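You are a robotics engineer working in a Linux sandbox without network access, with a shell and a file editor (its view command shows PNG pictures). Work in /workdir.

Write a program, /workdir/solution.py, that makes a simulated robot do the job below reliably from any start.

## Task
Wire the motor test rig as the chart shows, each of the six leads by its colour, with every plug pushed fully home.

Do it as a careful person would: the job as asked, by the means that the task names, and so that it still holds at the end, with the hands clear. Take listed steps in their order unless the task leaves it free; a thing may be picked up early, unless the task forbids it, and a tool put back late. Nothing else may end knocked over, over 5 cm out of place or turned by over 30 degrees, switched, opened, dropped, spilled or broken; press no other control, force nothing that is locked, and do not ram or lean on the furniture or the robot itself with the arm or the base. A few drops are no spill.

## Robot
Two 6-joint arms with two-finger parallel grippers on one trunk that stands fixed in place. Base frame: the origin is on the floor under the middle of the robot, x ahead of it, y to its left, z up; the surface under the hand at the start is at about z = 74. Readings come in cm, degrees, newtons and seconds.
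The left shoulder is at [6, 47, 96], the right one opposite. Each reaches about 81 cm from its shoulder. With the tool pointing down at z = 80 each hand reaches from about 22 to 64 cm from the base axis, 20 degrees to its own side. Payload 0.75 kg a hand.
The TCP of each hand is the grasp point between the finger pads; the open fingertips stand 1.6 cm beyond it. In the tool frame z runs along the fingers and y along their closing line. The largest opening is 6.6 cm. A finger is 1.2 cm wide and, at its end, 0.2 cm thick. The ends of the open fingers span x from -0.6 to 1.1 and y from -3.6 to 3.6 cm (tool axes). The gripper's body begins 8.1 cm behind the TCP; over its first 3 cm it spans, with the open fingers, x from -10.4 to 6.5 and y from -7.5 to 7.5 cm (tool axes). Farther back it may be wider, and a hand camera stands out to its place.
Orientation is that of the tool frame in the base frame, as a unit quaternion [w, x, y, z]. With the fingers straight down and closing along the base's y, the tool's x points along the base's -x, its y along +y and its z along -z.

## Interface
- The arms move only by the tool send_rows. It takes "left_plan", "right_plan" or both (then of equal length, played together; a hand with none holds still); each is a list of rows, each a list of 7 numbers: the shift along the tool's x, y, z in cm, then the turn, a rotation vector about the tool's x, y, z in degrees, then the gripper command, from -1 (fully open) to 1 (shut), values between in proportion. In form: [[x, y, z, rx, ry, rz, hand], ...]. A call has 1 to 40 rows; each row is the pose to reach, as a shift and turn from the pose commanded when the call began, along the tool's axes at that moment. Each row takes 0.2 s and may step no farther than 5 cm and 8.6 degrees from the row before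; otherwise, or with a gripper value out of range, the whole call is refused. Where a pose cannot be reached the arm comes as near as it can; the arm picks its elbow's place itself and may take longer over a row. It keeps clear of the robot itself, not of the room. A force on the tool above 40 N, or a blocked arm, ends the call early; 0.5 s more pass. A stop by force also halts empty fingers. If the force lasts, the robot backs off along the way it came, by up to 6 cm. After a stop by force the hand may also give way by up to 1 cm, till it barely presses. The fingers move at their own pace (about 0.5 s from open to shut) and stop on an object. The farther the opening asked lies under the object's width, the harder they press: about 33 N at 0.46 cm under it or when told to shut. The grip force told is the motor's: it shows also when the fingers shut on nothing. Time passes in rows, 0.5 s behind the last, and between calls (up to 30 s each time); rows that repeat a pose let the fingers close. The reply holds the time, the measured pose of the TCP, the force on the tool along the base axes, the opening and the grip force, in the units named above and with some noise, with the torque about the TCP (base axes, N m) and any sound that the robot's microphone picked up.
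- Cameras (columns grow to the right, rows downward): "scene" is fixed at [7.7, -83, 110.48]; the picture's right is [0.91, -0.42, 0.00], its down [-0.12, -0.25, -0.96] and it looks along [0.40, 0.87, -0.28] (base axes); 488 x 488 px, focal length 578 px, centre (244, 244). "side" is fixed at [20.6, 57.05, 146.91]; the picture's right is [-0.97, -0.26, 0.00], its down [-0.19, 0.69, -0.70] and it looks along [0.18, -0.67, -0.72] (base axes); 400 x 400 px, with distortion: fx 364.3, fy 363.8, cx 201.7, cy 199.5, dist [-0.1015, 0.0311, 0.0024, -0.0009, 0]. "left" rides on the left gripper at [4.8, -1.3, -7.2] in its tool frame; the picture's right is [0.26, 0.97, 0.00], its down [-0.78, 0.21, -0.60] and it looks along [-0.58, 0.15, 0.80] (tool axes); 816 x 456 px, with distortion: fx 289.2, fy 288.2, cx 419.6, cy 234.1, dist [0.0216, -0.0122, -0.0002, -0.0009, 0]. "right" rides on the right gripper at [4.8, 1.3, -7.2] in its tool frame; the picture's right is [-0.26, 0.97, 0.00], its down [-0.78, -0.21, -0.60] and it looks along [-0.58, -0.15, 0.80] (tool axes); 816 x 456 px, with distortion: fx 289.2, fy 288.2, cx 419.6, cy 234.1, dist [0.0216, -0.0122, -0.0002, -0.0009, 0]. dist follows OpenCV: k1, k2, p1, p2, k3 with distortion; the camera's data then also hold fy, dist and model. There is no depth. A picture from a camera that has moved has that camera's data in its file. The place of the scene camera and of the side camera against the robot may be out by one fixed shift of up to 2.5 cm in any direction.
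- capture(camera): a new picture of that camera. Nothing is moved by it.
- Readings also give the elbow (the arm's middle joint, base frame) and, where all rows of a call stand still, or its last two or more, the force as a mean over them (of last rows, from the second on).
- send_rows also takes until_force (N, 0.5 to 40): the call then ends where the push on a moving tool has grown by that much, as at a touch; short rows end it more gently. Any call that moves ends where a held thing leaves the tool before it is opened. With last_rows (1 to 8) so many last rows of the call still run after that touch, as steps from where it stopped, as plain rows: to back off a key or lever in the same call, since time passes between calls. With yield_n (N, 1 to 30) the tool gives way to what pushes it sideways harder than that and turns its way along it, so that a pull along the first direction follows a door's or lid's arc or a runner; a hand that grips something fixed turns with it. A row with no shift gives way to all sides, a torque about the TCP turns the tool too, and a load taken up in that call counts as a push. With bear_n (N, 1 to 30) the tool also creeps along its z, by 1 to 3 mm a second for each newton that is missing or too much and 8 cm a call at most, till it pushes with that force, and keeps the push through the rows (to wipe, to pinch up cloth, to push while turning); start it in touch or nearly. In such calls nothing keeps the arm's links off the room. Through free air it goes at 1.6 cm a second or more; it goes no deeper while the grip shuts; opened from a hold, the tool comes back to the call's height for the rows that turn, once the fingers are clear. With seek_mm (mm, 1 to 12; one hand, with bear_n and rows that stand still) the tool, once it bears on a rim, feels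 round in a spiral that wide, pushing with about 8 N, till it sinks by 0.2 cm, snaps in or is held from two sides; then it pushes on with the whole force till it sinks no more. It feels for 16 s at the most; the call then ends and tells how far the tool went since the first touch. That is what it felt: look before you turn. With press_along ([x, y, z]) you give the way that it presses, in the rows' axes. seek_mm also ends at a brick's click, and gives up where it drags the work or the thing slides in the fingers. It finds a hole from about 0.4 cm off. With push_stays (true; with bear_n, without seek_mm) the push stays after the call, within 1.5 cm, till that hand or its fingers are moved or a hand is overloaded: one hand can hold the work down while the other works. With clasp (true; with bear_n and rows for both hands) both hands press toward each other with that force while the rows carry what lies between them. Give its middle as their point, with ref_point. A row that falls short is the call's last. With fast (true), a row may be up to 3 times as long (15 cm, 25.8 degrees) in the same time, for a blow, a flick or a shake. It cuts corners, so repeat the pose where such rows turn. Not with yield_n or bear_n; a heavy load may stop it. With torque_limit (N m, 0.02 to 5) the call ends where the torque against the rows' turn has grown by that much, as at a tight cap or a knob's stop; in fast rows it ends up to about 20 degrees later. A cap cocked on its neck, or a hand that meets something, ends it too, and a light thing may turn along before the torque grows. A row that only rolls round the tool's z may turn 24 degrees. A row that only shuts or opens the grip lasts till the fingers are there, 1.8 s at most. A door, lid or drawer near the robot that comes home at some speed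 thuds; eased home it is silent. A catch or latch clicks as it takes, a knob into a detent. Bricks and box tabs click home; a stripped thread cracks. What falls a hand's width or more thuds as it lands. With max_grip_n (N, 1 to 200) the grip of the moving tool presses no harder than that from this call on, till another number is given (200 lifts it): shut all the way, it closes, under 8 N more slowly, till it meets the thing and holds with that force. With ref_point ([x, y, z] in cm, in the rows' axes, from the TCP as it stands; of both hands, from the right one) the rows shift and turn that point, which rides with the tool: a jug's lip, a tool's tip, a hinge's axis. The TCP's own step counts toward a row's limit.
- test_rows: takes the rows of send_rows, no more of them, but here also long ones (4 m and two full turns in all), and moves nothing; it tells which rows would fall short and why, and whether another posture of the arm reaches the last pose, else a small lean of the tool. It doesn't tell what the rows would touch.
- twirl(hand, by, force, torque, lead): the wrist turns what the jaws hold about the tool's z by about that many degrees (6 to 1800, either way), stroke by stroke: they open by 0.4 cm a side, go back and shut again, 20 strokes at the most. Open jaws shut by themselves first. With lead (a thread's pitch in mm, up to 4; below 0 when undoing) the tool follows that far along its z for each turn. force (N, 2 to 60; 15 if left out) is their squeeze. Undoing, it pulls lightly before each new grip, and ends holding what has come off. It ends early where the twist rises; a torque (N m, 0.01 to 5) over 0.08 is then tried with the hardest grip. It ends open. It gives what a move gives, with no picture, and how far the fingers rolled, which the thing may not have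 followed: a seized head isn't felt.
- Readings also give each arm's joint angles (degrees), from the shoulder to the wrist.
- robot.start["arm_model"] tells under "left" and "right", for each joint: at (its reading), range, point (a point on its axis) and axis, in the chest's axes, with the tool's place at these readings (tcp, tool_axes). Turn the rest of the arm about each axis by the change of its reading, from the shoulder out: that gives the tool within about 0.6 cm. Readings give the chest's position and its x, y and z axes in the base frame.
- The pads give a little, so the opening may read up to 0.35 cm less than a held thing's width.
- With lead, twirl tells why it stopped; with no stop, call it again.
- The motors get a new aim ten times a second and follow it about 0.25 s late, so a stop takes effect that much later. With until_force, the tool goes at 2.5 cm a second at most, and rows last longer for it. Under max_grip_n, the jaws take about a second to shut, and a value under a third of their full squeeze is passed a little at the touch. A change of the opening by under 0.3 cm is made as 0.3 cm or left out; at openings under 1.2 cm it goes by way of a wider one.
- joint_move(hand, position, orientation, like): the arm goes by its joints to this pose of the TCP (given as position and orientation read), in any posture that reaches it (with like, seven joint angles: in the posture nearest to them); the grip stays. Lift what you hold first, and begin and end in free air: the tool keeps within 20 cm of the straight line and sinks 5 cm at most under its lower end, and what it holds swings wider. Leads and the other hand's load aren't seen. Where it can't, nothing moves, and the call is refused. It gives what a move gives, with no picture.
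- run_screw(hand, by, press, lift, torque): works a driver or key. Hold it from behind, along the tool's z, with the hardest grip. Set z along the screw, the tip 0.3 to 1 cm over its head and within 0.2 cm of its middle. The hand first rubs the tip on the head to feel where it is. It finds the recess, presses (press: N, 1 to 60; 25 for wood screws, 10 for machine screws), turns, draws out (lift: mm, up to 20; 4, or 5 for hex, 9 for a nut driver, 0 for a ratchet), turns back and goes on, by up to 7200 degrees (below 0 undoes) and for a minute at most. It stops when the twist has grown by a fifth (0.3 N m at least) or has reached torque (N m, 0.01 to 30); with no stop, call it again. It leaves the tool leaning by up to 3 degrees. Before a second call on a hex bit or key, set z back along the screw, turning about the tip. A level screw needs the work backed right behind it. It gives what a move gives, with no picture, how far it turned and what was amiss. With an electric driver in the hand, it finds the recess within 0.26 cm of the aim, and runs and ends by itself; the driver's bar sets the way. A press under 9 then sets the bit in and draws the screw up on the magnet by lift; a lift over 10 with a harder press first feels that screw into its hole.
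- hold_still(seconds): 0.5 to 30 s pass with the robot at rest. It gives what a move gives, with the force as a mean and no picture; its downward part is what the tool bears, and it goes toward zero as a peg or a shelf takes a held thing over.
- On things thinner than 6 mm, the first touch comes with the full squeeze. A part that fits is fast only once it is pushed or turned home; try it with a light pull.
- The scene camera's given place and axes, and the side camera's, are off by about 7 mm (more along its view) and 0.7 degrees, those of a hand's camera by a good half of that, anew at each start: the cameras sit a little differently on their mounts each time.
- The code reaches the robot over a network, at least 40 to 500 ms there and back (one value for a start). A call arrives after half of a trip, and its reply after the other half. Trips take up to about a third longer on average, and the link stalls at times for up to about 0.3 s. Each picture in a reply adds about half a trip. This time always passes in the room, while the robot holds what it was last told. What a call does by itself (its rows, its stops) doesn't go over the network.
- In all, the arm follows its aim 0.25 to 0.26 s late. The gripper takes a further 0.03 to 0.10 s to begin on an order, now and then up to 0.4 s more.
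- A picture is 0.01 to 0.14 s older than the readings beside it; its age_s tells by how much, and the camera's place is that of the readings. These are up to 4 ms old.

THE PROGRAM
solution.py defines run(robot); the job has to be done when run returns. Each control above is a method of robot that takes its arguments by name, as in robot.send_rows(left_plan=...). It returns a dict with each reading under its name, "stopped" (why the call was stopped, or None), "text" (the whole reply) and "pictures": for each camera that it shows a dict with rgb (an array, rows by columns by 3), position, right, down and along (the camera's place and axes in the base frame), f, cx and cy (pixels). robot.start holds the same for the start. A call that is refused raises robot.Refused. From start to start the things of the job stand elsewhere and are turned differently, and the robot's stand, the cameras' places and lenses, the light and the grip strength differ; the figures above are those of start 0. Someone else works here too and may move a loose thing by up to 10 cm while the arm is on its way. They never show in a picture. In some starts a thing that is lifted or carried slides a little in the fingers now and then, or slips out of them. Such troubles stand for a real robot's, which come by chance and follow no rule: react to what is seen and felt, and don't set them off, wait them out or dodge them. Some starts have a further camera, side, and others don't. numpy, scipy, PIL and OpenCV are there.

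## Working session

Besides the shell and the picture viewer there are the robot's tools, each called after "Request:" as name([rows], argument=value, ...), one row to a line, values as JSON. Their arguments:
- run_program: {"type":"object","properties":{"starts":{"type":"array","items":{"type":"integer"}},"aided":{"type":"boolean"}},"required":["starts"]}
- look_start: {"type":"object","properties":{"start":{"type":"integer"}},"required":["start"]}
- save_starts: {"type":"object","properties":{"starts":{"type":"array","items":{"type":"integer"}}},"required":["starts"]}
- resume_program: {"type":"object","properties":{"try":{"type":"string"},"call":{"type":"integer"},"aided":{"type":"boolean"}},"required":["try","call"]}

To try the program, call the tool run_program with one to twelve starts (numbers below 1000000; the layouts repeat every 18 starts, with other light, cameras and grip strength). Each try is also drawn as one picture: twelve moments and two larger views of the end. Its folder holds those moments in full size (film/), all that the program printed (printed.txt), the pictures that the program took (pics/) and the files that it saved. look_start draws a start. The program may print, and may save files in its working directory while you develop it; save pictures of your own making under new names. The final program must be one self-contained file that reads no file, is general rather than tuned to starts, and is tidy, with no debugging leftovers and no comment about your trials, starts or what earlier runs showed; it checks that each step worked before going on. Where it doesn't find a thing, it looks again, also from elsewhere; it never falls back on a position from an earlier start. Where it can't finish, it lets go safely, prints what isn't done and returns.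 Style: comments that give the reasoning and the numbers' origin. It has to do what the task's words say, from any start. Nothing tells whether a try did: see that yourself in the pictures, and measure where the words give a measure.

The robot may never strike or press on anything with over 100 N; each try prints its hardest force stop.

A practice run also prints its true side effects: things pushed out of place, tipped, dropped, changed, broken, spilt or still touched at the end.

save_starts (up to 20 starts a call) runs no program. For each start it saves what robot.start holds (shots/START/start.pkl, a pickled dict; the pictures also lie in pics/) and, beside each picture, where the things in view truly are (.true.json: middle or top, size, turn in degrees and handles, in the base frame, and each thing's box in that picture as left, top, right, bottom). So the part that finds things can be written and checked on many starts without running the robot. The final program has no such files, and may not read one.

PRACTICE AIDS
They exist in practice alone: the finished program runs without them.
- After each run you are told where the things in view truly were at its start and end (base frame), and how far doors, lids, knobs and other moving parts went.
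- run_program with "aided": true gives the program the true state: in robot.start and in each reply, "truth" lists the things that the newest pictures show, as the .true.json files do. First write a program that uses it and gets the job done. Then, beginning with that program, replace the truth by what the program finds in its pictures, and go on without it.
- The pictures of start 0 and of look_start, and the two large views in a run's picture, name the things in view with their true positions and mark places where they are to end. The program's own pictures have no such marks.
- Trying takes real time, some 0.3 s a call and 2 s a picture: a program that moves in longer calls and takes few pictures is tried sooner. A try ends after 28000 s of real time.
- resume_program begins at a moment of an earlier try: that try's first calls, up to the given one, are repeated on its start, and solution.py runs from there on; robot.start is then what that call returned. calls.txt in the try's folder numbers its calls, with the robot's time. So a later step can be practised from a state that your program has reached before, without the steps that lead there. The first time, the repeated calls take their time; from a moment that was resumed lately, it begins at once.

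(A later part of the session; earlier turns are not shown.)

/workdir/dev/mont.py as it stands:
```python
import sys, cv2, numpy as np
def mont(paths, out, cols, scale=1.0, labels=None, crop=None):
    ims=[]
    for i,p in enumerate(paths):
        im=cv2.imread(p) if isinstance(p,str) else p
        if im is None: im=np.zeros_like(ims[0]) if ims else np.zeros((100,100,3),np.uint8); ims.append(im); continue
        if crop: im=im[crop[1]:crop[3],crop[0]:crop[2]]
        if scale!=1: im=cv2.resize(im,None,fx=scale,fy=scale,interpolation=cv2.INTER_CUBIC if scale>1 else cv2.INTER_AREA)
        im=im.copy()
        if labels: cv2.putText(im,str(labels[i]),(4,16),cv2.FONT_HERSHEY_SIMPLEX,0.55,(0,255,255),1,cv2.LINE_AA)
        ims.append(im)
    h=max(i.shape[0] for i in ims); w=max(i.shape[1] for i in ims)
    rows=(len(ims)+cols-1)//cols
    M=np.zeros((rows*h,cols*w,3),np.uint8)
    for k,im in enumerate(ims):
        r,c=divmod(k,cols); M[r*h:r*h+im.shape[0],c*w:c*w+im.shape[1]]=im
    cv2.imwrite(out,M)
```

View /workdir/v/a.png

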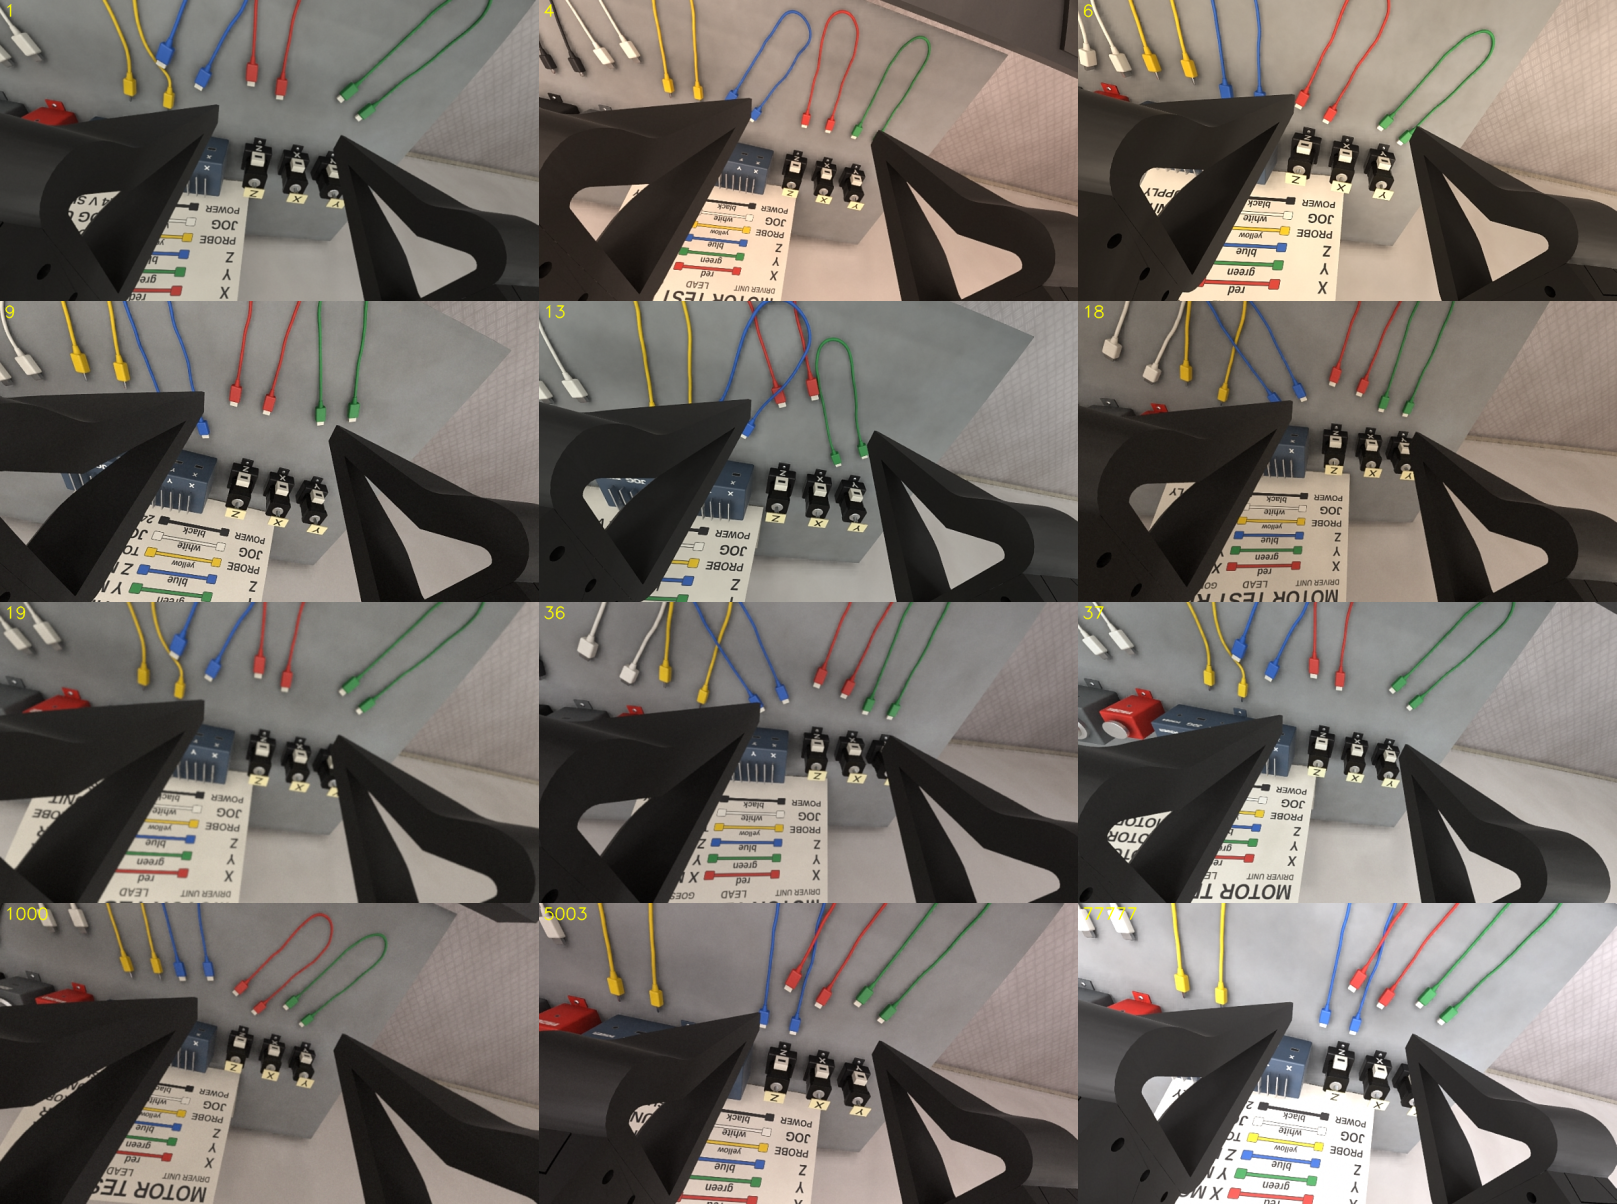

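```bash
cd /workdir; cat > dev/base.py <<'EOF'
import numpy as np, pickle, time, cv2
from scipy.spatial.transform import Rotation as Rot
np.set_printoptions(precision=2,suppress=True,linewidth=170)
def q2R(q): return Rot.from_quat([q[1],q[2],q[3],q[0]]).as_matrix()
def rv2R(v): return cv2.Rodrigues(np.asarray(v,float))[0]
def R2rv(R): return Rot.from_matrix(R).as_rotvec()
def Rx(a): return rv2R([np.radians(a),0,0])
def Ry(a): return rv2R([0,np.radians(a),0])
def Rz(a): return rv2R([0,0,np.radians(a)])
DOWN=np.diag([-1.,1,-1])
def toolR(yaw=0,pitch=0,roll=0): return Rz(yaw)@Rx(roll)@Ry(-pitch)@DOWN
SIDE={'left':1,'right':-1}
def shoulder(h): return np.array([6,47*SIDE[h],96.])
def reach(h,p,R): return np.linalg.norm(np.asarray(p)-19.97*R[:,2]-shoulder(h))
def fk(h,q,full=False):
    s=-SIDE[h]; q=np.asarray(q,float)
    if len(q)==7: q=q[[0,1,3,4,5,6]]
    p=shoulder(h); R=np.eye(3); P=[];A=[]
    for qi,ax,d in zip(q,([0,0,s],[0,1,0],[0,1,0],[0,0,s],[0,1,0],[0,0,s]),([0,0,0],[5.955,0,30],[0,0,30],[0,0,0],[0,0,0],[0,0,19.97])):
        P.append(p);A.append(R@ax); R=R@rv2R(np.array(ax)*np.radians(qi)); p=p+R@d
    return (p,R,np.array(P),np.array(A)) if full else (p,R)
def ik(h,p,R):
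    s=-SIDE[h]; w=np.asarray(p)-19.97*R[:,2]-shoulder(h)
    q0=np.arctan2(w[1],w[0]); r=np.hypot(w[0],w[1]); d=np.linalg.norm(w)
    L1=np.hypot(5.955,30);L2=30;off=np.arctan2(5.955,30)
    c=np.clip((d*d-L1*L1-L2*L2)/(2*L1*L2),-1,1); e=np.arccos(c)
    q1=np.arctan2(r,w[2])-np.arctan2(L2*np.sin(e),L1+L2*np.cos(e))-off; q2=e+off
    W=(rv2R([0,0,q0])@rv2R([0,q1+q2,0])).T@R
    q4=np.arccos(np.clip(W[2,2],-1,1)); q3=np.arctan2(W[1,2],W[0,2]); q5=np.arctan2(W[2,1],-W[2,0])
    return np.degrees([s*q0,q1,q2,s*q3,q4,s*q5])
class Bot:
    def __init__(s,robot):
        s.robot=robot; s.r=robot.start; s.log=[]; s.g={'left':-1,'right':-1}
        s.cmd={h:s.pose(h) for h in SIDE}
    def pose(s,h): return np.array(s.r[h+'_position'],float),q2R(s.r[h+'_orientation'])
    def rows(s,h,rows,**kw):
        r=s.robot.send_rows(**{h+'_plan':[[float(x) for x in w] for w in rows]},**kw); s.r=r
        p0,R0=s.cmd[h]; s.g[h]=rows[-1][6]
        s.cmd[h]=(p0+R0@np.array(rows[-1][:3]),R0@rv2R(np.radians(rows[-1][3:6])))
        if r['stopped']: print('STOP',r['stopped']); s.cmd[h]=s.pose(h)
        s.log.append(dict(kind='move',h=h,cmd=s.cmd[h],r={k:v for k,v in r.items() if k!='pictures'},kw=kw))
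        return r
    def go(s,h,p,R,g=None,step=3.,hold=0,**kw):
        g=s.g[h] if g is None else g
        if reach(h,p,R)>59.8: print('unreachable',p,reach(h,p,R)); return None
        p0,R0=s.cmd[h]; d=R0.T@(np.array(p)-p0); rv=np.degrees(R2rv(R0.T@R))
        n=int(min(38,max(1,np.ceil(np.linalg.norm(d)/step),np.ceil(np.linalg.norm(rv)/7))))
        rows=[list(d*k/n)+list(rv*k/n)+[g] for k in range(1,n+1)]
        return s.rows(h,rows+[rows[-1]]*hold,**kw)
    def err(s,h,p=None,R=None):
        if p is None: p,R=s.cmd[h]
        pm,Rm=s.pose(h); return pm-p,np.degrees(R2rv(Rm@R.T))
    def cap(s,c,tag=''):
        r=s.robot.capture(camera=c); pic=r['pictures'][c]
        s.log.append(dict(kind='pic',h=c,pic=pic,r={k:v for k,v in s.r.items() if k!='pictures'},truth=r.get('truth'),cmd=s.cmd.get(c),tag=tag)); return pic
    def save(s,name='log.pkl'): pickle.dump(s.log,open(name,'wb'))
EOF
cat > solution.py <<'EOF'
import sys; sys.path.insert(0,'/workdir/dev')
from base import *
def run(robot):
    b=Bot(robot); rng=np.random.default_rng(1)
    b.cap('left','start'); b.cap('right','start')
    b.go('right',[30,-40,100],toolR())
    for h in ('left','right'):
        sg=SIDE[h]
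        if h=='right': b.go('left',[30,20,92],toolR(0,20)); b.go('left',[30,40,100],toolR())
        P=[]
        for y in (np.arange(30,-6,-4) if h=='left' else np.arange(-38,2,4)):
            for k in range(4):
                for t in range(100):
                    p=[rng.uniform(42,49),y+rng.uniform(-1.5,1.5),rng.uniform(80,84)] if k<3 else [rng.uniform(34,46),y,rng.uniform(85,95)]
                    R=toolR(rng.uniform(-20,20),rng.uniform(15,42) if k<3 else rng.uniform(-10,25),rng.uniform(-5,5))
                    if reach(h,p,R)<58.5: P.append((p,R)); break
        for p,R in P:
            r=b.go(h,p,R,hold=1)
            print(h,np.array(p),*b.err(h),r[h+'_wrist_force'],np.round(reach(h,p,R),1), np.array(r[h+'_joint angles'])[[0,1,3,4,5,6]]-ik(h,p,R))
            b.cap(h)
    b.save()
EOF
```

```text
(no output)
```

Request:
run_program(starts=[0,9], aided=true)

```text
start 0: the program ran to its end; ended at 161 s after 157 calls; force stops 0; side effects: none; picture: runs/005_start0/film.png
truly, at the start (base frame, cm): red lead middle [28.5, 16.4, 74.3]; red plug middle [40.5, 16.6, 74.6], turned -103.0 degrees; red plug middle [39.3, 11.1, 74.6], turned -103.0 degrees; green lead middle [31.8, 25.3, 74.3]; green plug middle [43.6, 27.2, 74.6], turned -94.0 degrees; green plug middle [43.2, 21.6, 74.6], turned -94.0 degrees; blue lead middle [34.4, -3.6, 74.5]; blue plug middle [43.2, 4.6, 74.6], turned -64.0 degrees; blue plug middle [45.7, -0.1, 74.6], turned -57.0 degrees; yellow lead middle [33.6, -7.5, 74.5]; yellow plug middle [46.1, -9.4, 74.6], turned -112.0 degrees; yellow plug middle [43.0, -14.6, 74.6], turned -108.0 degrees; white lead middle [32.7, -15.5, 74.3]; white plug middle [43.7, -20.1, 74.6], turned -126.0 degrees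; white plug middle [40.4, -24.6, 74.6], turned -126.0 degrees; black lead middle [32.4, -33.3, 74.3]
truly, at the end (base frame, cm): red lead middle [28.5, 16.4, 74.3]; red plug middle [40.5, 16.6, 74.6], turned -103.0 degrees; red plug middle [39.3, 11.1, 74.6], turned -103.0 degrees; green lead middle [31.8, 25.3, 74.3]; green plug middle [43.6, 27.2, 74.6], turned -94.0 degrees; green plug middle [43.2, 21.6, 74.6], turned -94.0 degrees; blue lead middle [34.4, -3.6, 74.5]; blue plug middle [43.2, 4.6, 74.6], turned -64.0 degrees; blue plug middle [45.7, -0.1, 74.6], turned -57.0 degrees; yellow lead middle [33.6, -7.5, 74.5]; yellow plug middle [46.1, -9.4, 74.6], turned -112.0 degrees; yellow plug middle [43.0, -14.6, 74.6], turned -108.0 degrees; white lead middle [32.7, -15.5, 74.3]; white plug middle [43.7, -20.1, 74.6], turned -126.0 degrees; white plug middle [40.4, -24.6, 74.6], turned -126.0 degrees; black lead middle [32.4, -33.3, 74.3]
2 ] [-0.13  0.11  0.01] [-3.1, -3.6, 1.0] 39.9 [ 0.02 -0.33 -0.03  0.6   0.4  -0.8 ]
right [ 43.43 -18.44  82.17] [0.   0.01 0.25] [ 0.11 -0.12 -0.06] [-5.0, -3.8, 1.1] 41.7 [ 0.07 -0.37  0.17 -0.04  0.07  0.07]
right [ 46.84 -17.    81.43] [0.31 0.24 0.62] [ 0.54 -0.6   0.06] [-0.4, 0.4, 1.1] 39.0 [-0.04 -0.4  -0.55  1.3   0.04 -1.4 ]
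right [ 36.37 -18.    89.77] [-0.11 -0.27 -0.91] [-1.09  0.63  0.39] [2.2, 1.2, -3.3] 42.3 [-0.03  1.06  0.3  -0.15 -0.15 -0.41]
right [ 42.7  -14.07  82.56] [ 0.11 -0.14  0.29] [-0.02 -0.   -0.26] [-1.4, -3.3, 2.4] 41.6 [-0.15 -0.33 -0.02  0.46  0.28 -0.53]
right [ 44.1  -13.06  81.87] [-0.02 -0.03  0.15] [-0.22 -0.17  0.09] [-4.9, -4.6, 1.4] 45.5 [ 0.08 -0.22  0.16 -0.33  0.07  0.06]
right [ 48.73 -13.56  81.12] [ 0.01 -0.07  0.14] [ 0.23  0.09 -0.11] [-6.1, -5.4, 1.5] 48.7 [-0.09 -0.3   0.19  0.39  0.   -0.33]
right [ 40.5  -14.    89.01] [ 0.15  0.06 -0.77] [-0.38  0.13  0.13] [4.8, 6.2, -1.7] 45.2 [-0.08  1.   -0.06 -0.26 -0.61  0.18]
right [ 46.3  -11.38  80.37] [ 0.07 -0.32  0.17] [-0.26  0.32 -0.31] [-4.0, -5.1, 2.4] 46.5 [-0.35 -0.35  0.15  0.71  0.19 -0.9 ]
right [ 48.08 -11.35  82.73] [-0.27 -0.42 -1.47] [-1.27  0.99  0.02] [0.7, 0.4, -3.3] 48.7 [-0.09  1.39  0.31 -0.19 -0.02  0.12]
right [44.16 -9.96 81.04] [0.16 0.41 0.61] [ 0.84 -0.33  0.12] [0.9, 0.9, 1.7] 48.2 [ 0.05 -0.33 -0.63  0.35 -0.05 -0.4 ]
right [ 37.31 -10.    89.2 ] [ 0.21  0.08 -0.79] [-0.53  0.08 -0.16] [4.7, 5.5, -2.7] 46.1 [-0.05  1.29 -0.51 -0.26 -0.19  0.11]
right [45.94 -4.89 80.79] [-0.04 -0.1   0.04] [-0.1   0.04  0.01] [-4.9, -9.3, 1.6] 55.7 [-0.07 -0.23  0.19  0.07  0.08 -0.17]
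right [45.89 -5.78 80.53] [-0.1  -0.08 -1.17] [-1.12  0.62 -0.47] [5.4, 7.7, -3.1] 50.0 [ 0.18  1.65 -0.97  0.02  0.7   0.2 ]
right [48.42 -4.93 80.88] [ 0.13 -0.16  0.1 ] [0.01 0.11 0.12] [-4.5, -9.0, 1.0] 55.0 [-0.25 -0.31  0.29  0.21 -0.14 -0.43]
right [43.09 -6.   88.13] [ 0.04 -0.01 -1.26] [-1.02  0.44  0.07] [5.3, 6.8, -2.7] 53.5 [ 0.02  1.51 -0.36 -0.28 -0.12 -0.07]
right [42.01 -3.01 82.88] [0.22 0.2  0.66] [ 0.31 -0.3  -0.06] [1.1, 0.9, 2.1] 51.7 [ 0.01 -0.27 -0.8   0.08  0.63 -0.3 ]
right [43.85 -1.36 83.86] [ 0.22 -0.09  0.04] [-0.26  0.09 -0.54] [2.8, 3.3, 0.5] 50.9 [-0.11  0.34 -0.82  0.39  0.86 -0.27]
right [47.64 -2.69 82.51] [ 0.29 -0.02  0.61] [ 0.36 -0.42 -0.35] [0.1, 0.6, 2.1] 50.3 [-0.22 -0.46 -0.26 -0.02  0.32 -0.08]
right [44.85 -2.   85.98] [-0.03 -0.03  0.15] [-0.22 -0.16 -0.04] [-8.0, -10.5, -0.8] 58.0 [ 0.11 -0.12 -0.02 -0.26  0.25  0.16]

start 9: the program ran to its end; ended at 131 s after 157 calls; force stops 0; side effects: none; picture: runs/005_start9/film.png
truly, at the start (base frame, cm): red lead middle [30.3, -0.3, 74.3]; red plug middle [41.8, 3.0, 74.6], turned -88.0 degrees; red plug middle [42.1, -2.6, 74.6], turned -88.0 degrees; green lead middle [29.2, 9.6, 74.3]; green plug middle [38.5, 17.0, 74.6], turned -65.0 degrees; green plug middle [40.9, 12.0, 74.6], turned -65.0 degrees; blue lead middle [40.0, -13.6, 74.3]; blue plug middle [50.0, -7.0, 74.6], turned -70.0 degrees; blue plug middle [51.9, -12.2, 74.6], turned -70.0 degrees; yellow lead middle [32.9, -23.4, 74.3]; yellow plug middle [44.5, -19.3, 74.6], turned -84.0 degrees; yellow plug middle [45.1, -24.9, 74.6], turned -84.0 degrees; white lead middle [37.5, -36.0, 74.3]; white plug middle [47.5, -32.5, 74.6], turned -64.0 degrees; white plug middle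 [49.9, -37.5, 74.6], turned -64.0 degrees; black lead middle [26.7, -41.0, 74.2]
truly, at the end (base frame, cm): red lead middle [30.3, -0.3, 74.3]; red plug middle [41.8, 3.0, 74.6], turned -88.0 degrees; red plug middle [42.1, -2.6, 74.6], turned -88.0 degrees; green lead middle [29.2, 9.6, 74.3]; green plug middle [38.5, 17.0, 74.6], turned -65.0 degrees; green plug middle [40.9, 12.0, 74.6], turned -65.0 degrees; blue lead middle [40.0, -13.6, 74.3]; blue plug middle [50.0, -7.0, 74.6], turned -70.0 degrees; blue plug middle [51.9, -12.2, 74.6], turned -70.0 degrees; yellow lead middle [32.9, -23.4, 74.3]; yellow plug middle [44.5, -19.3, 74.6], turned -84.0 degrees; yellow plug middle [45.1, -24.9, 74.6], turned -84.0 degrees; white lead middle [37.5, -36.0, 74.3]; white plug middle [47.5, -32.5, 74.6], turned -64.0 degrees; white plug middle [49.9, -37.5, 74.6], turned -64.0 degrees; black lead middle [26.7, -41.0, 74.2]
.39 -0.27  0.18] [-4.0, -2.0, 2.6] 39.9 [ 0.22 -0.63  0.67 -0.7   0.3   0.5 ]
right [ 43.43 -18.44  82.17] [-0.1  -0.1   0.16] [-0.31 -0.49  0.32] [-4.1, -3.9, 1.6] 41.7 [ 0.17 -0.47  0.57 -1.04 -0.23  0.47]
right [ 46.84 -17.    81.43] [0.31 0.17 0.38] [-0.01 -0.64 -0.13] [-0.7, 0.8, 1.7] 39.0 [ 0.06 -0.1  -0.65  0.    0.54 -0.1 ]
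right [ 36.37 -18.    89.77] [-0.05 -0.25 -1.  ] [-1.45  0.19  0.36] [1.2, 0.7, -4.6] 42.3 [ 0.17  1.16  0.4  -0.95 -0.25  0.29]
right [ 42.7  -14.07  82.56] [ 0.36 -0.32  0.2 ] [-0.31 -0.25 -0.49] [-3.1, -4.0, 1.8] 41.6 [-0.45 -0.13 -0.22  0.06  0.38 -0.43]
right [ 44.1  -13.06  81.87] [ 0.1  -0.03  0.13] [-0.37 -0.39  0.17] [-4.2, -5.0, 1.6] 45.5 [ 0.08 -0.02 -0.24 -0.53  0.37  0.06]
right [ 48.73 -13.56  81.12] [ 0.03 -0.25  0.15] [-0.15 -0.52 -0.3 ] [-4.7, -4.5, 0.8] 48.7 [-0.09 -0.5   0.69 -0.81 -0.3   0.87]
right [ 40.5  -14.    89.01] [ 0.21 -0.25 -0.94] [-1.02  0.38 -0.13] [2.7, 1.8, -3.4] 45.2 [-0.28  1.3  -0.16 -0.26 -0.11 -0.12]
right [ 46.3  -11.38  80.37] [ 0.13 -0.45  0.13] [-0.4  -0.03 -0.35] [-2.7, -3.6, 2.9] 46.5 [-0.35 -0.35  0.45 -0.09  0.29 -0.1 ]
right [ 48.08 -11.35  82.73] [-0.22 -0.49 -1.37] [-1.5   0.66 -0.04] [1.2, 0.5, -3.4] 48.7 [ 0.01  1.29  0.41 -0.89 -0.02  0.62]
right [44.16 -9.96 81.04] [0.18 0.13 0.49] [ 0.36 -0.57  0.12] [-0.8, 1.1, 1.0] 48.2 [-0.05 -0.43 -0.13 -0.35 -0.15  0.  ]
right [ 37.31 -10.    89.2 ] [ 0.23 -0.2  -0.58] [-1.01 -0.16 -0.12] [3.4, 7.0, -3.0] 46.1 [-0.05  0.89 -0.11 -0.76  0.11  0.31]
right [45.94 -4.89 80.79] [ 0.11 -0.04  0.28] [-0.39 -0.25  0.09] [-4.5, -8.0, 1.2] 55.7 [ 0.03 -0.03 -0.41 -0.33  0.58 -0.27]
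right [45.89 -5.78 80.53] [-0.07 -0.34 -1.28] [-1.5   0.45 -0.33] [4.7, 8.0, -3.4] 50.0 [-0.02  1.55 -0.47 -0.38  0.7   0.2 ]
right [48.42 -4.93 80.88] [ 0.05 -0.12  0.06] [-0.35 -0.21  0.02] [-4.5, -7.3, 2.3] 55.0 [-0.05 -0.21  0.29 -0.29 -0.04 -0.13]
right [43.09 -6.   88.13] [ 0.13 -0.04 -1.26] [-1.28 -0.    0.04] [5.9, 6.5, -2.2] 53.5 [ 0.12  1.61 -0.46 -0.88 -0.02  0.33]
right [42.01 -3.01 82.88] [ 0.44 -0.01  0.17] [-0.05 -0.51 -0.02] [0.4, 1.0, 2.2] 51.7 [-0.29  0.23 -0.7  -0.32  0.23 -0.3 ]
right [43.85 -1.36 83.86] [ 0.26 -0.22 -0.63] [-0.76  0.04 -0.45] [2.9, 3.2, -0.2] 50.9 [-0.21  0.94 -0.62 -0.11  0.56 -0.07]
right [47.64 -2.69 82.51] [0.33 0.04 0.43] [-0.24 -0.22 -0.43] [0.4, 0.7, 2.6] 50.3 [-0.02  0.04 -1.06  0.38  1.02 -0.68]
right [44.85 -2.   85.98] [ 0.15 -0.06 -0.09] [-0.61 -0.62  0.39] [-6.0, -8.1, -0.3] 58.0 [ 0.11  0.28 -0.42 -0.76  0.15 -0.24]
```

```bash
cd /workdir/dev; cat > data.py <<'EOF'
import pickle, numpy as np, cv2
from base import *
from mont import mont
def pics(run):
    return [e for e in pickle.load(open(f'/workdir/runs/{run}/log.pkl','rb')) if e['kind']=='pic']
def bgr(e,gamma=1.0):
    im=e['pic']['rgb'][...,::-1]
    if gamma!=1: im=(255*(im/255.)**gamma).astype(np.uint8)
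    return np.ascontiguousarray(im)
EOF
python3 -c "
from data import *
P=pics('005_start0')
print(len(P))
mont([bgr(e,0.7)[::-1,::-1] for e in P],'../v/a.png',8,0.25,list(range(len(P))))
"
```

```text
78
```

View /workdir/v/a.png

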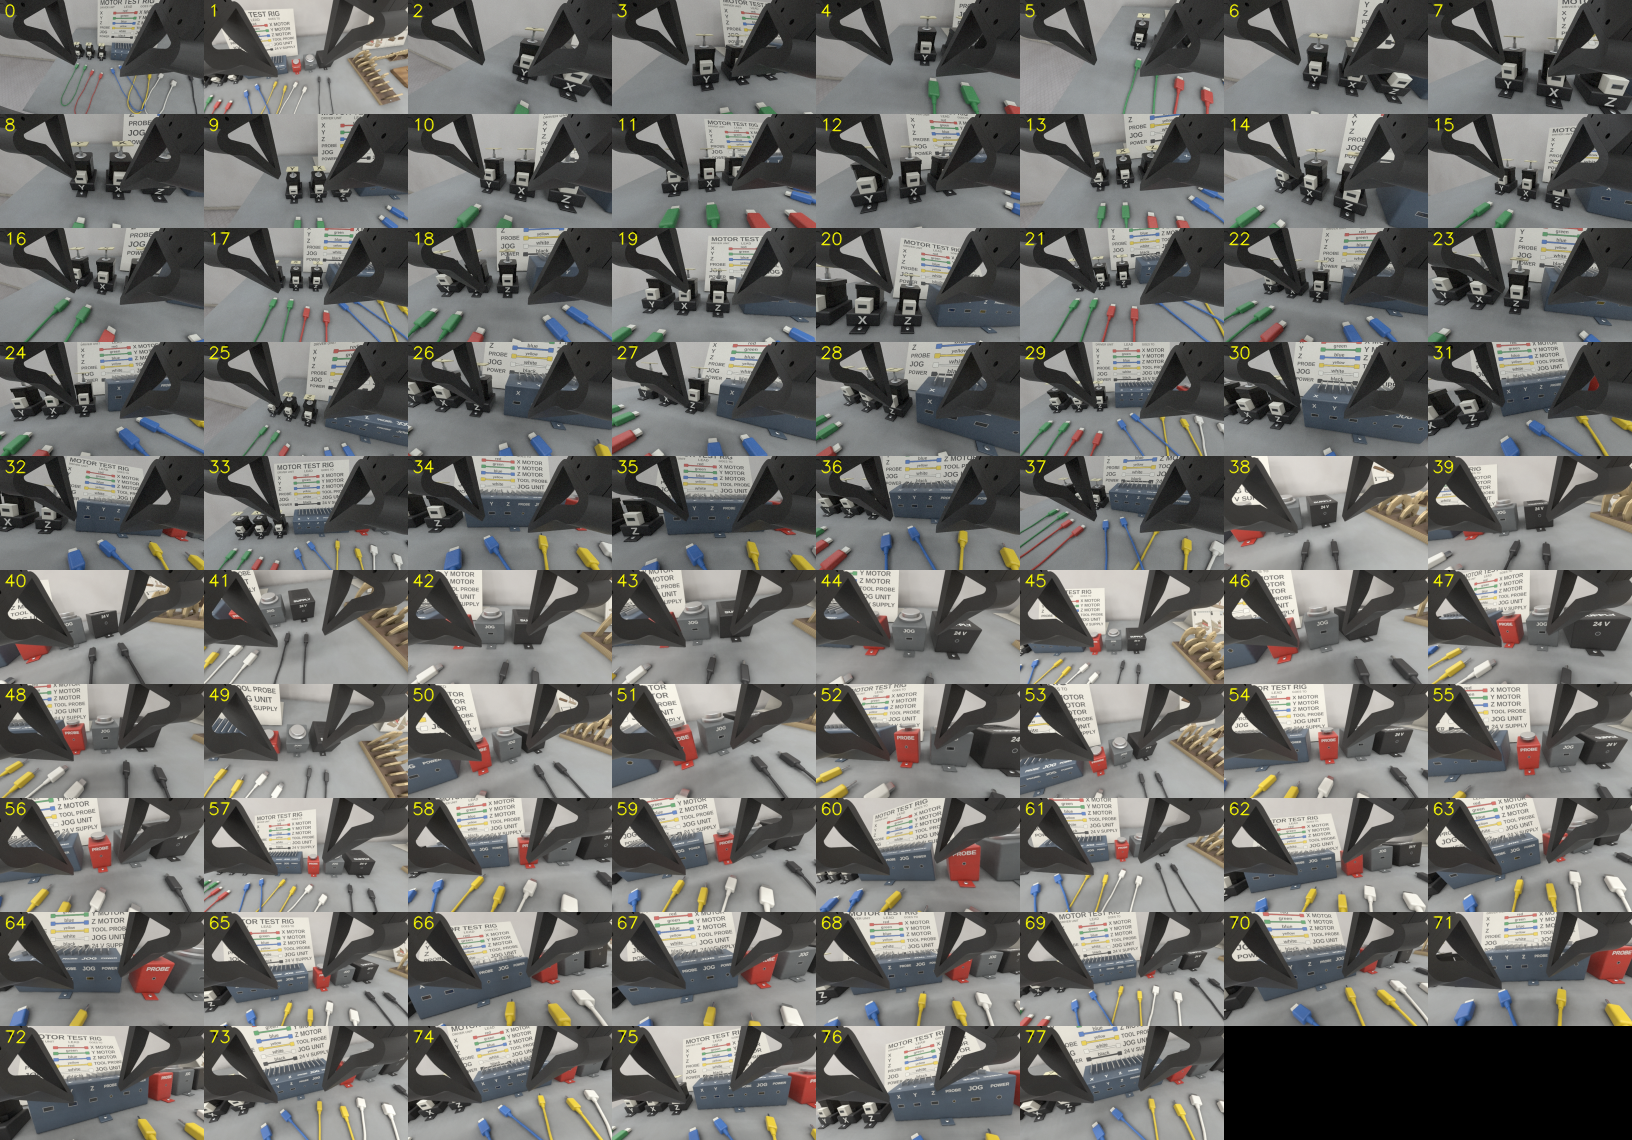

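```bash
cd /workdir/dev; python3 -c "
from data import *
P=pics('005_start0')
mont([bgr(P[i],0.6)[::-1,::-1] for i in (20,76)],'../v/a.png',1,2,crop=(0,130,816,420))
mont([bgr(P[i],0.8)[::-1,::-1] for i in (52,44)],'../v/b.png',1,2,crop=(0,100,816,420))
"
```

```text
(no output)
```

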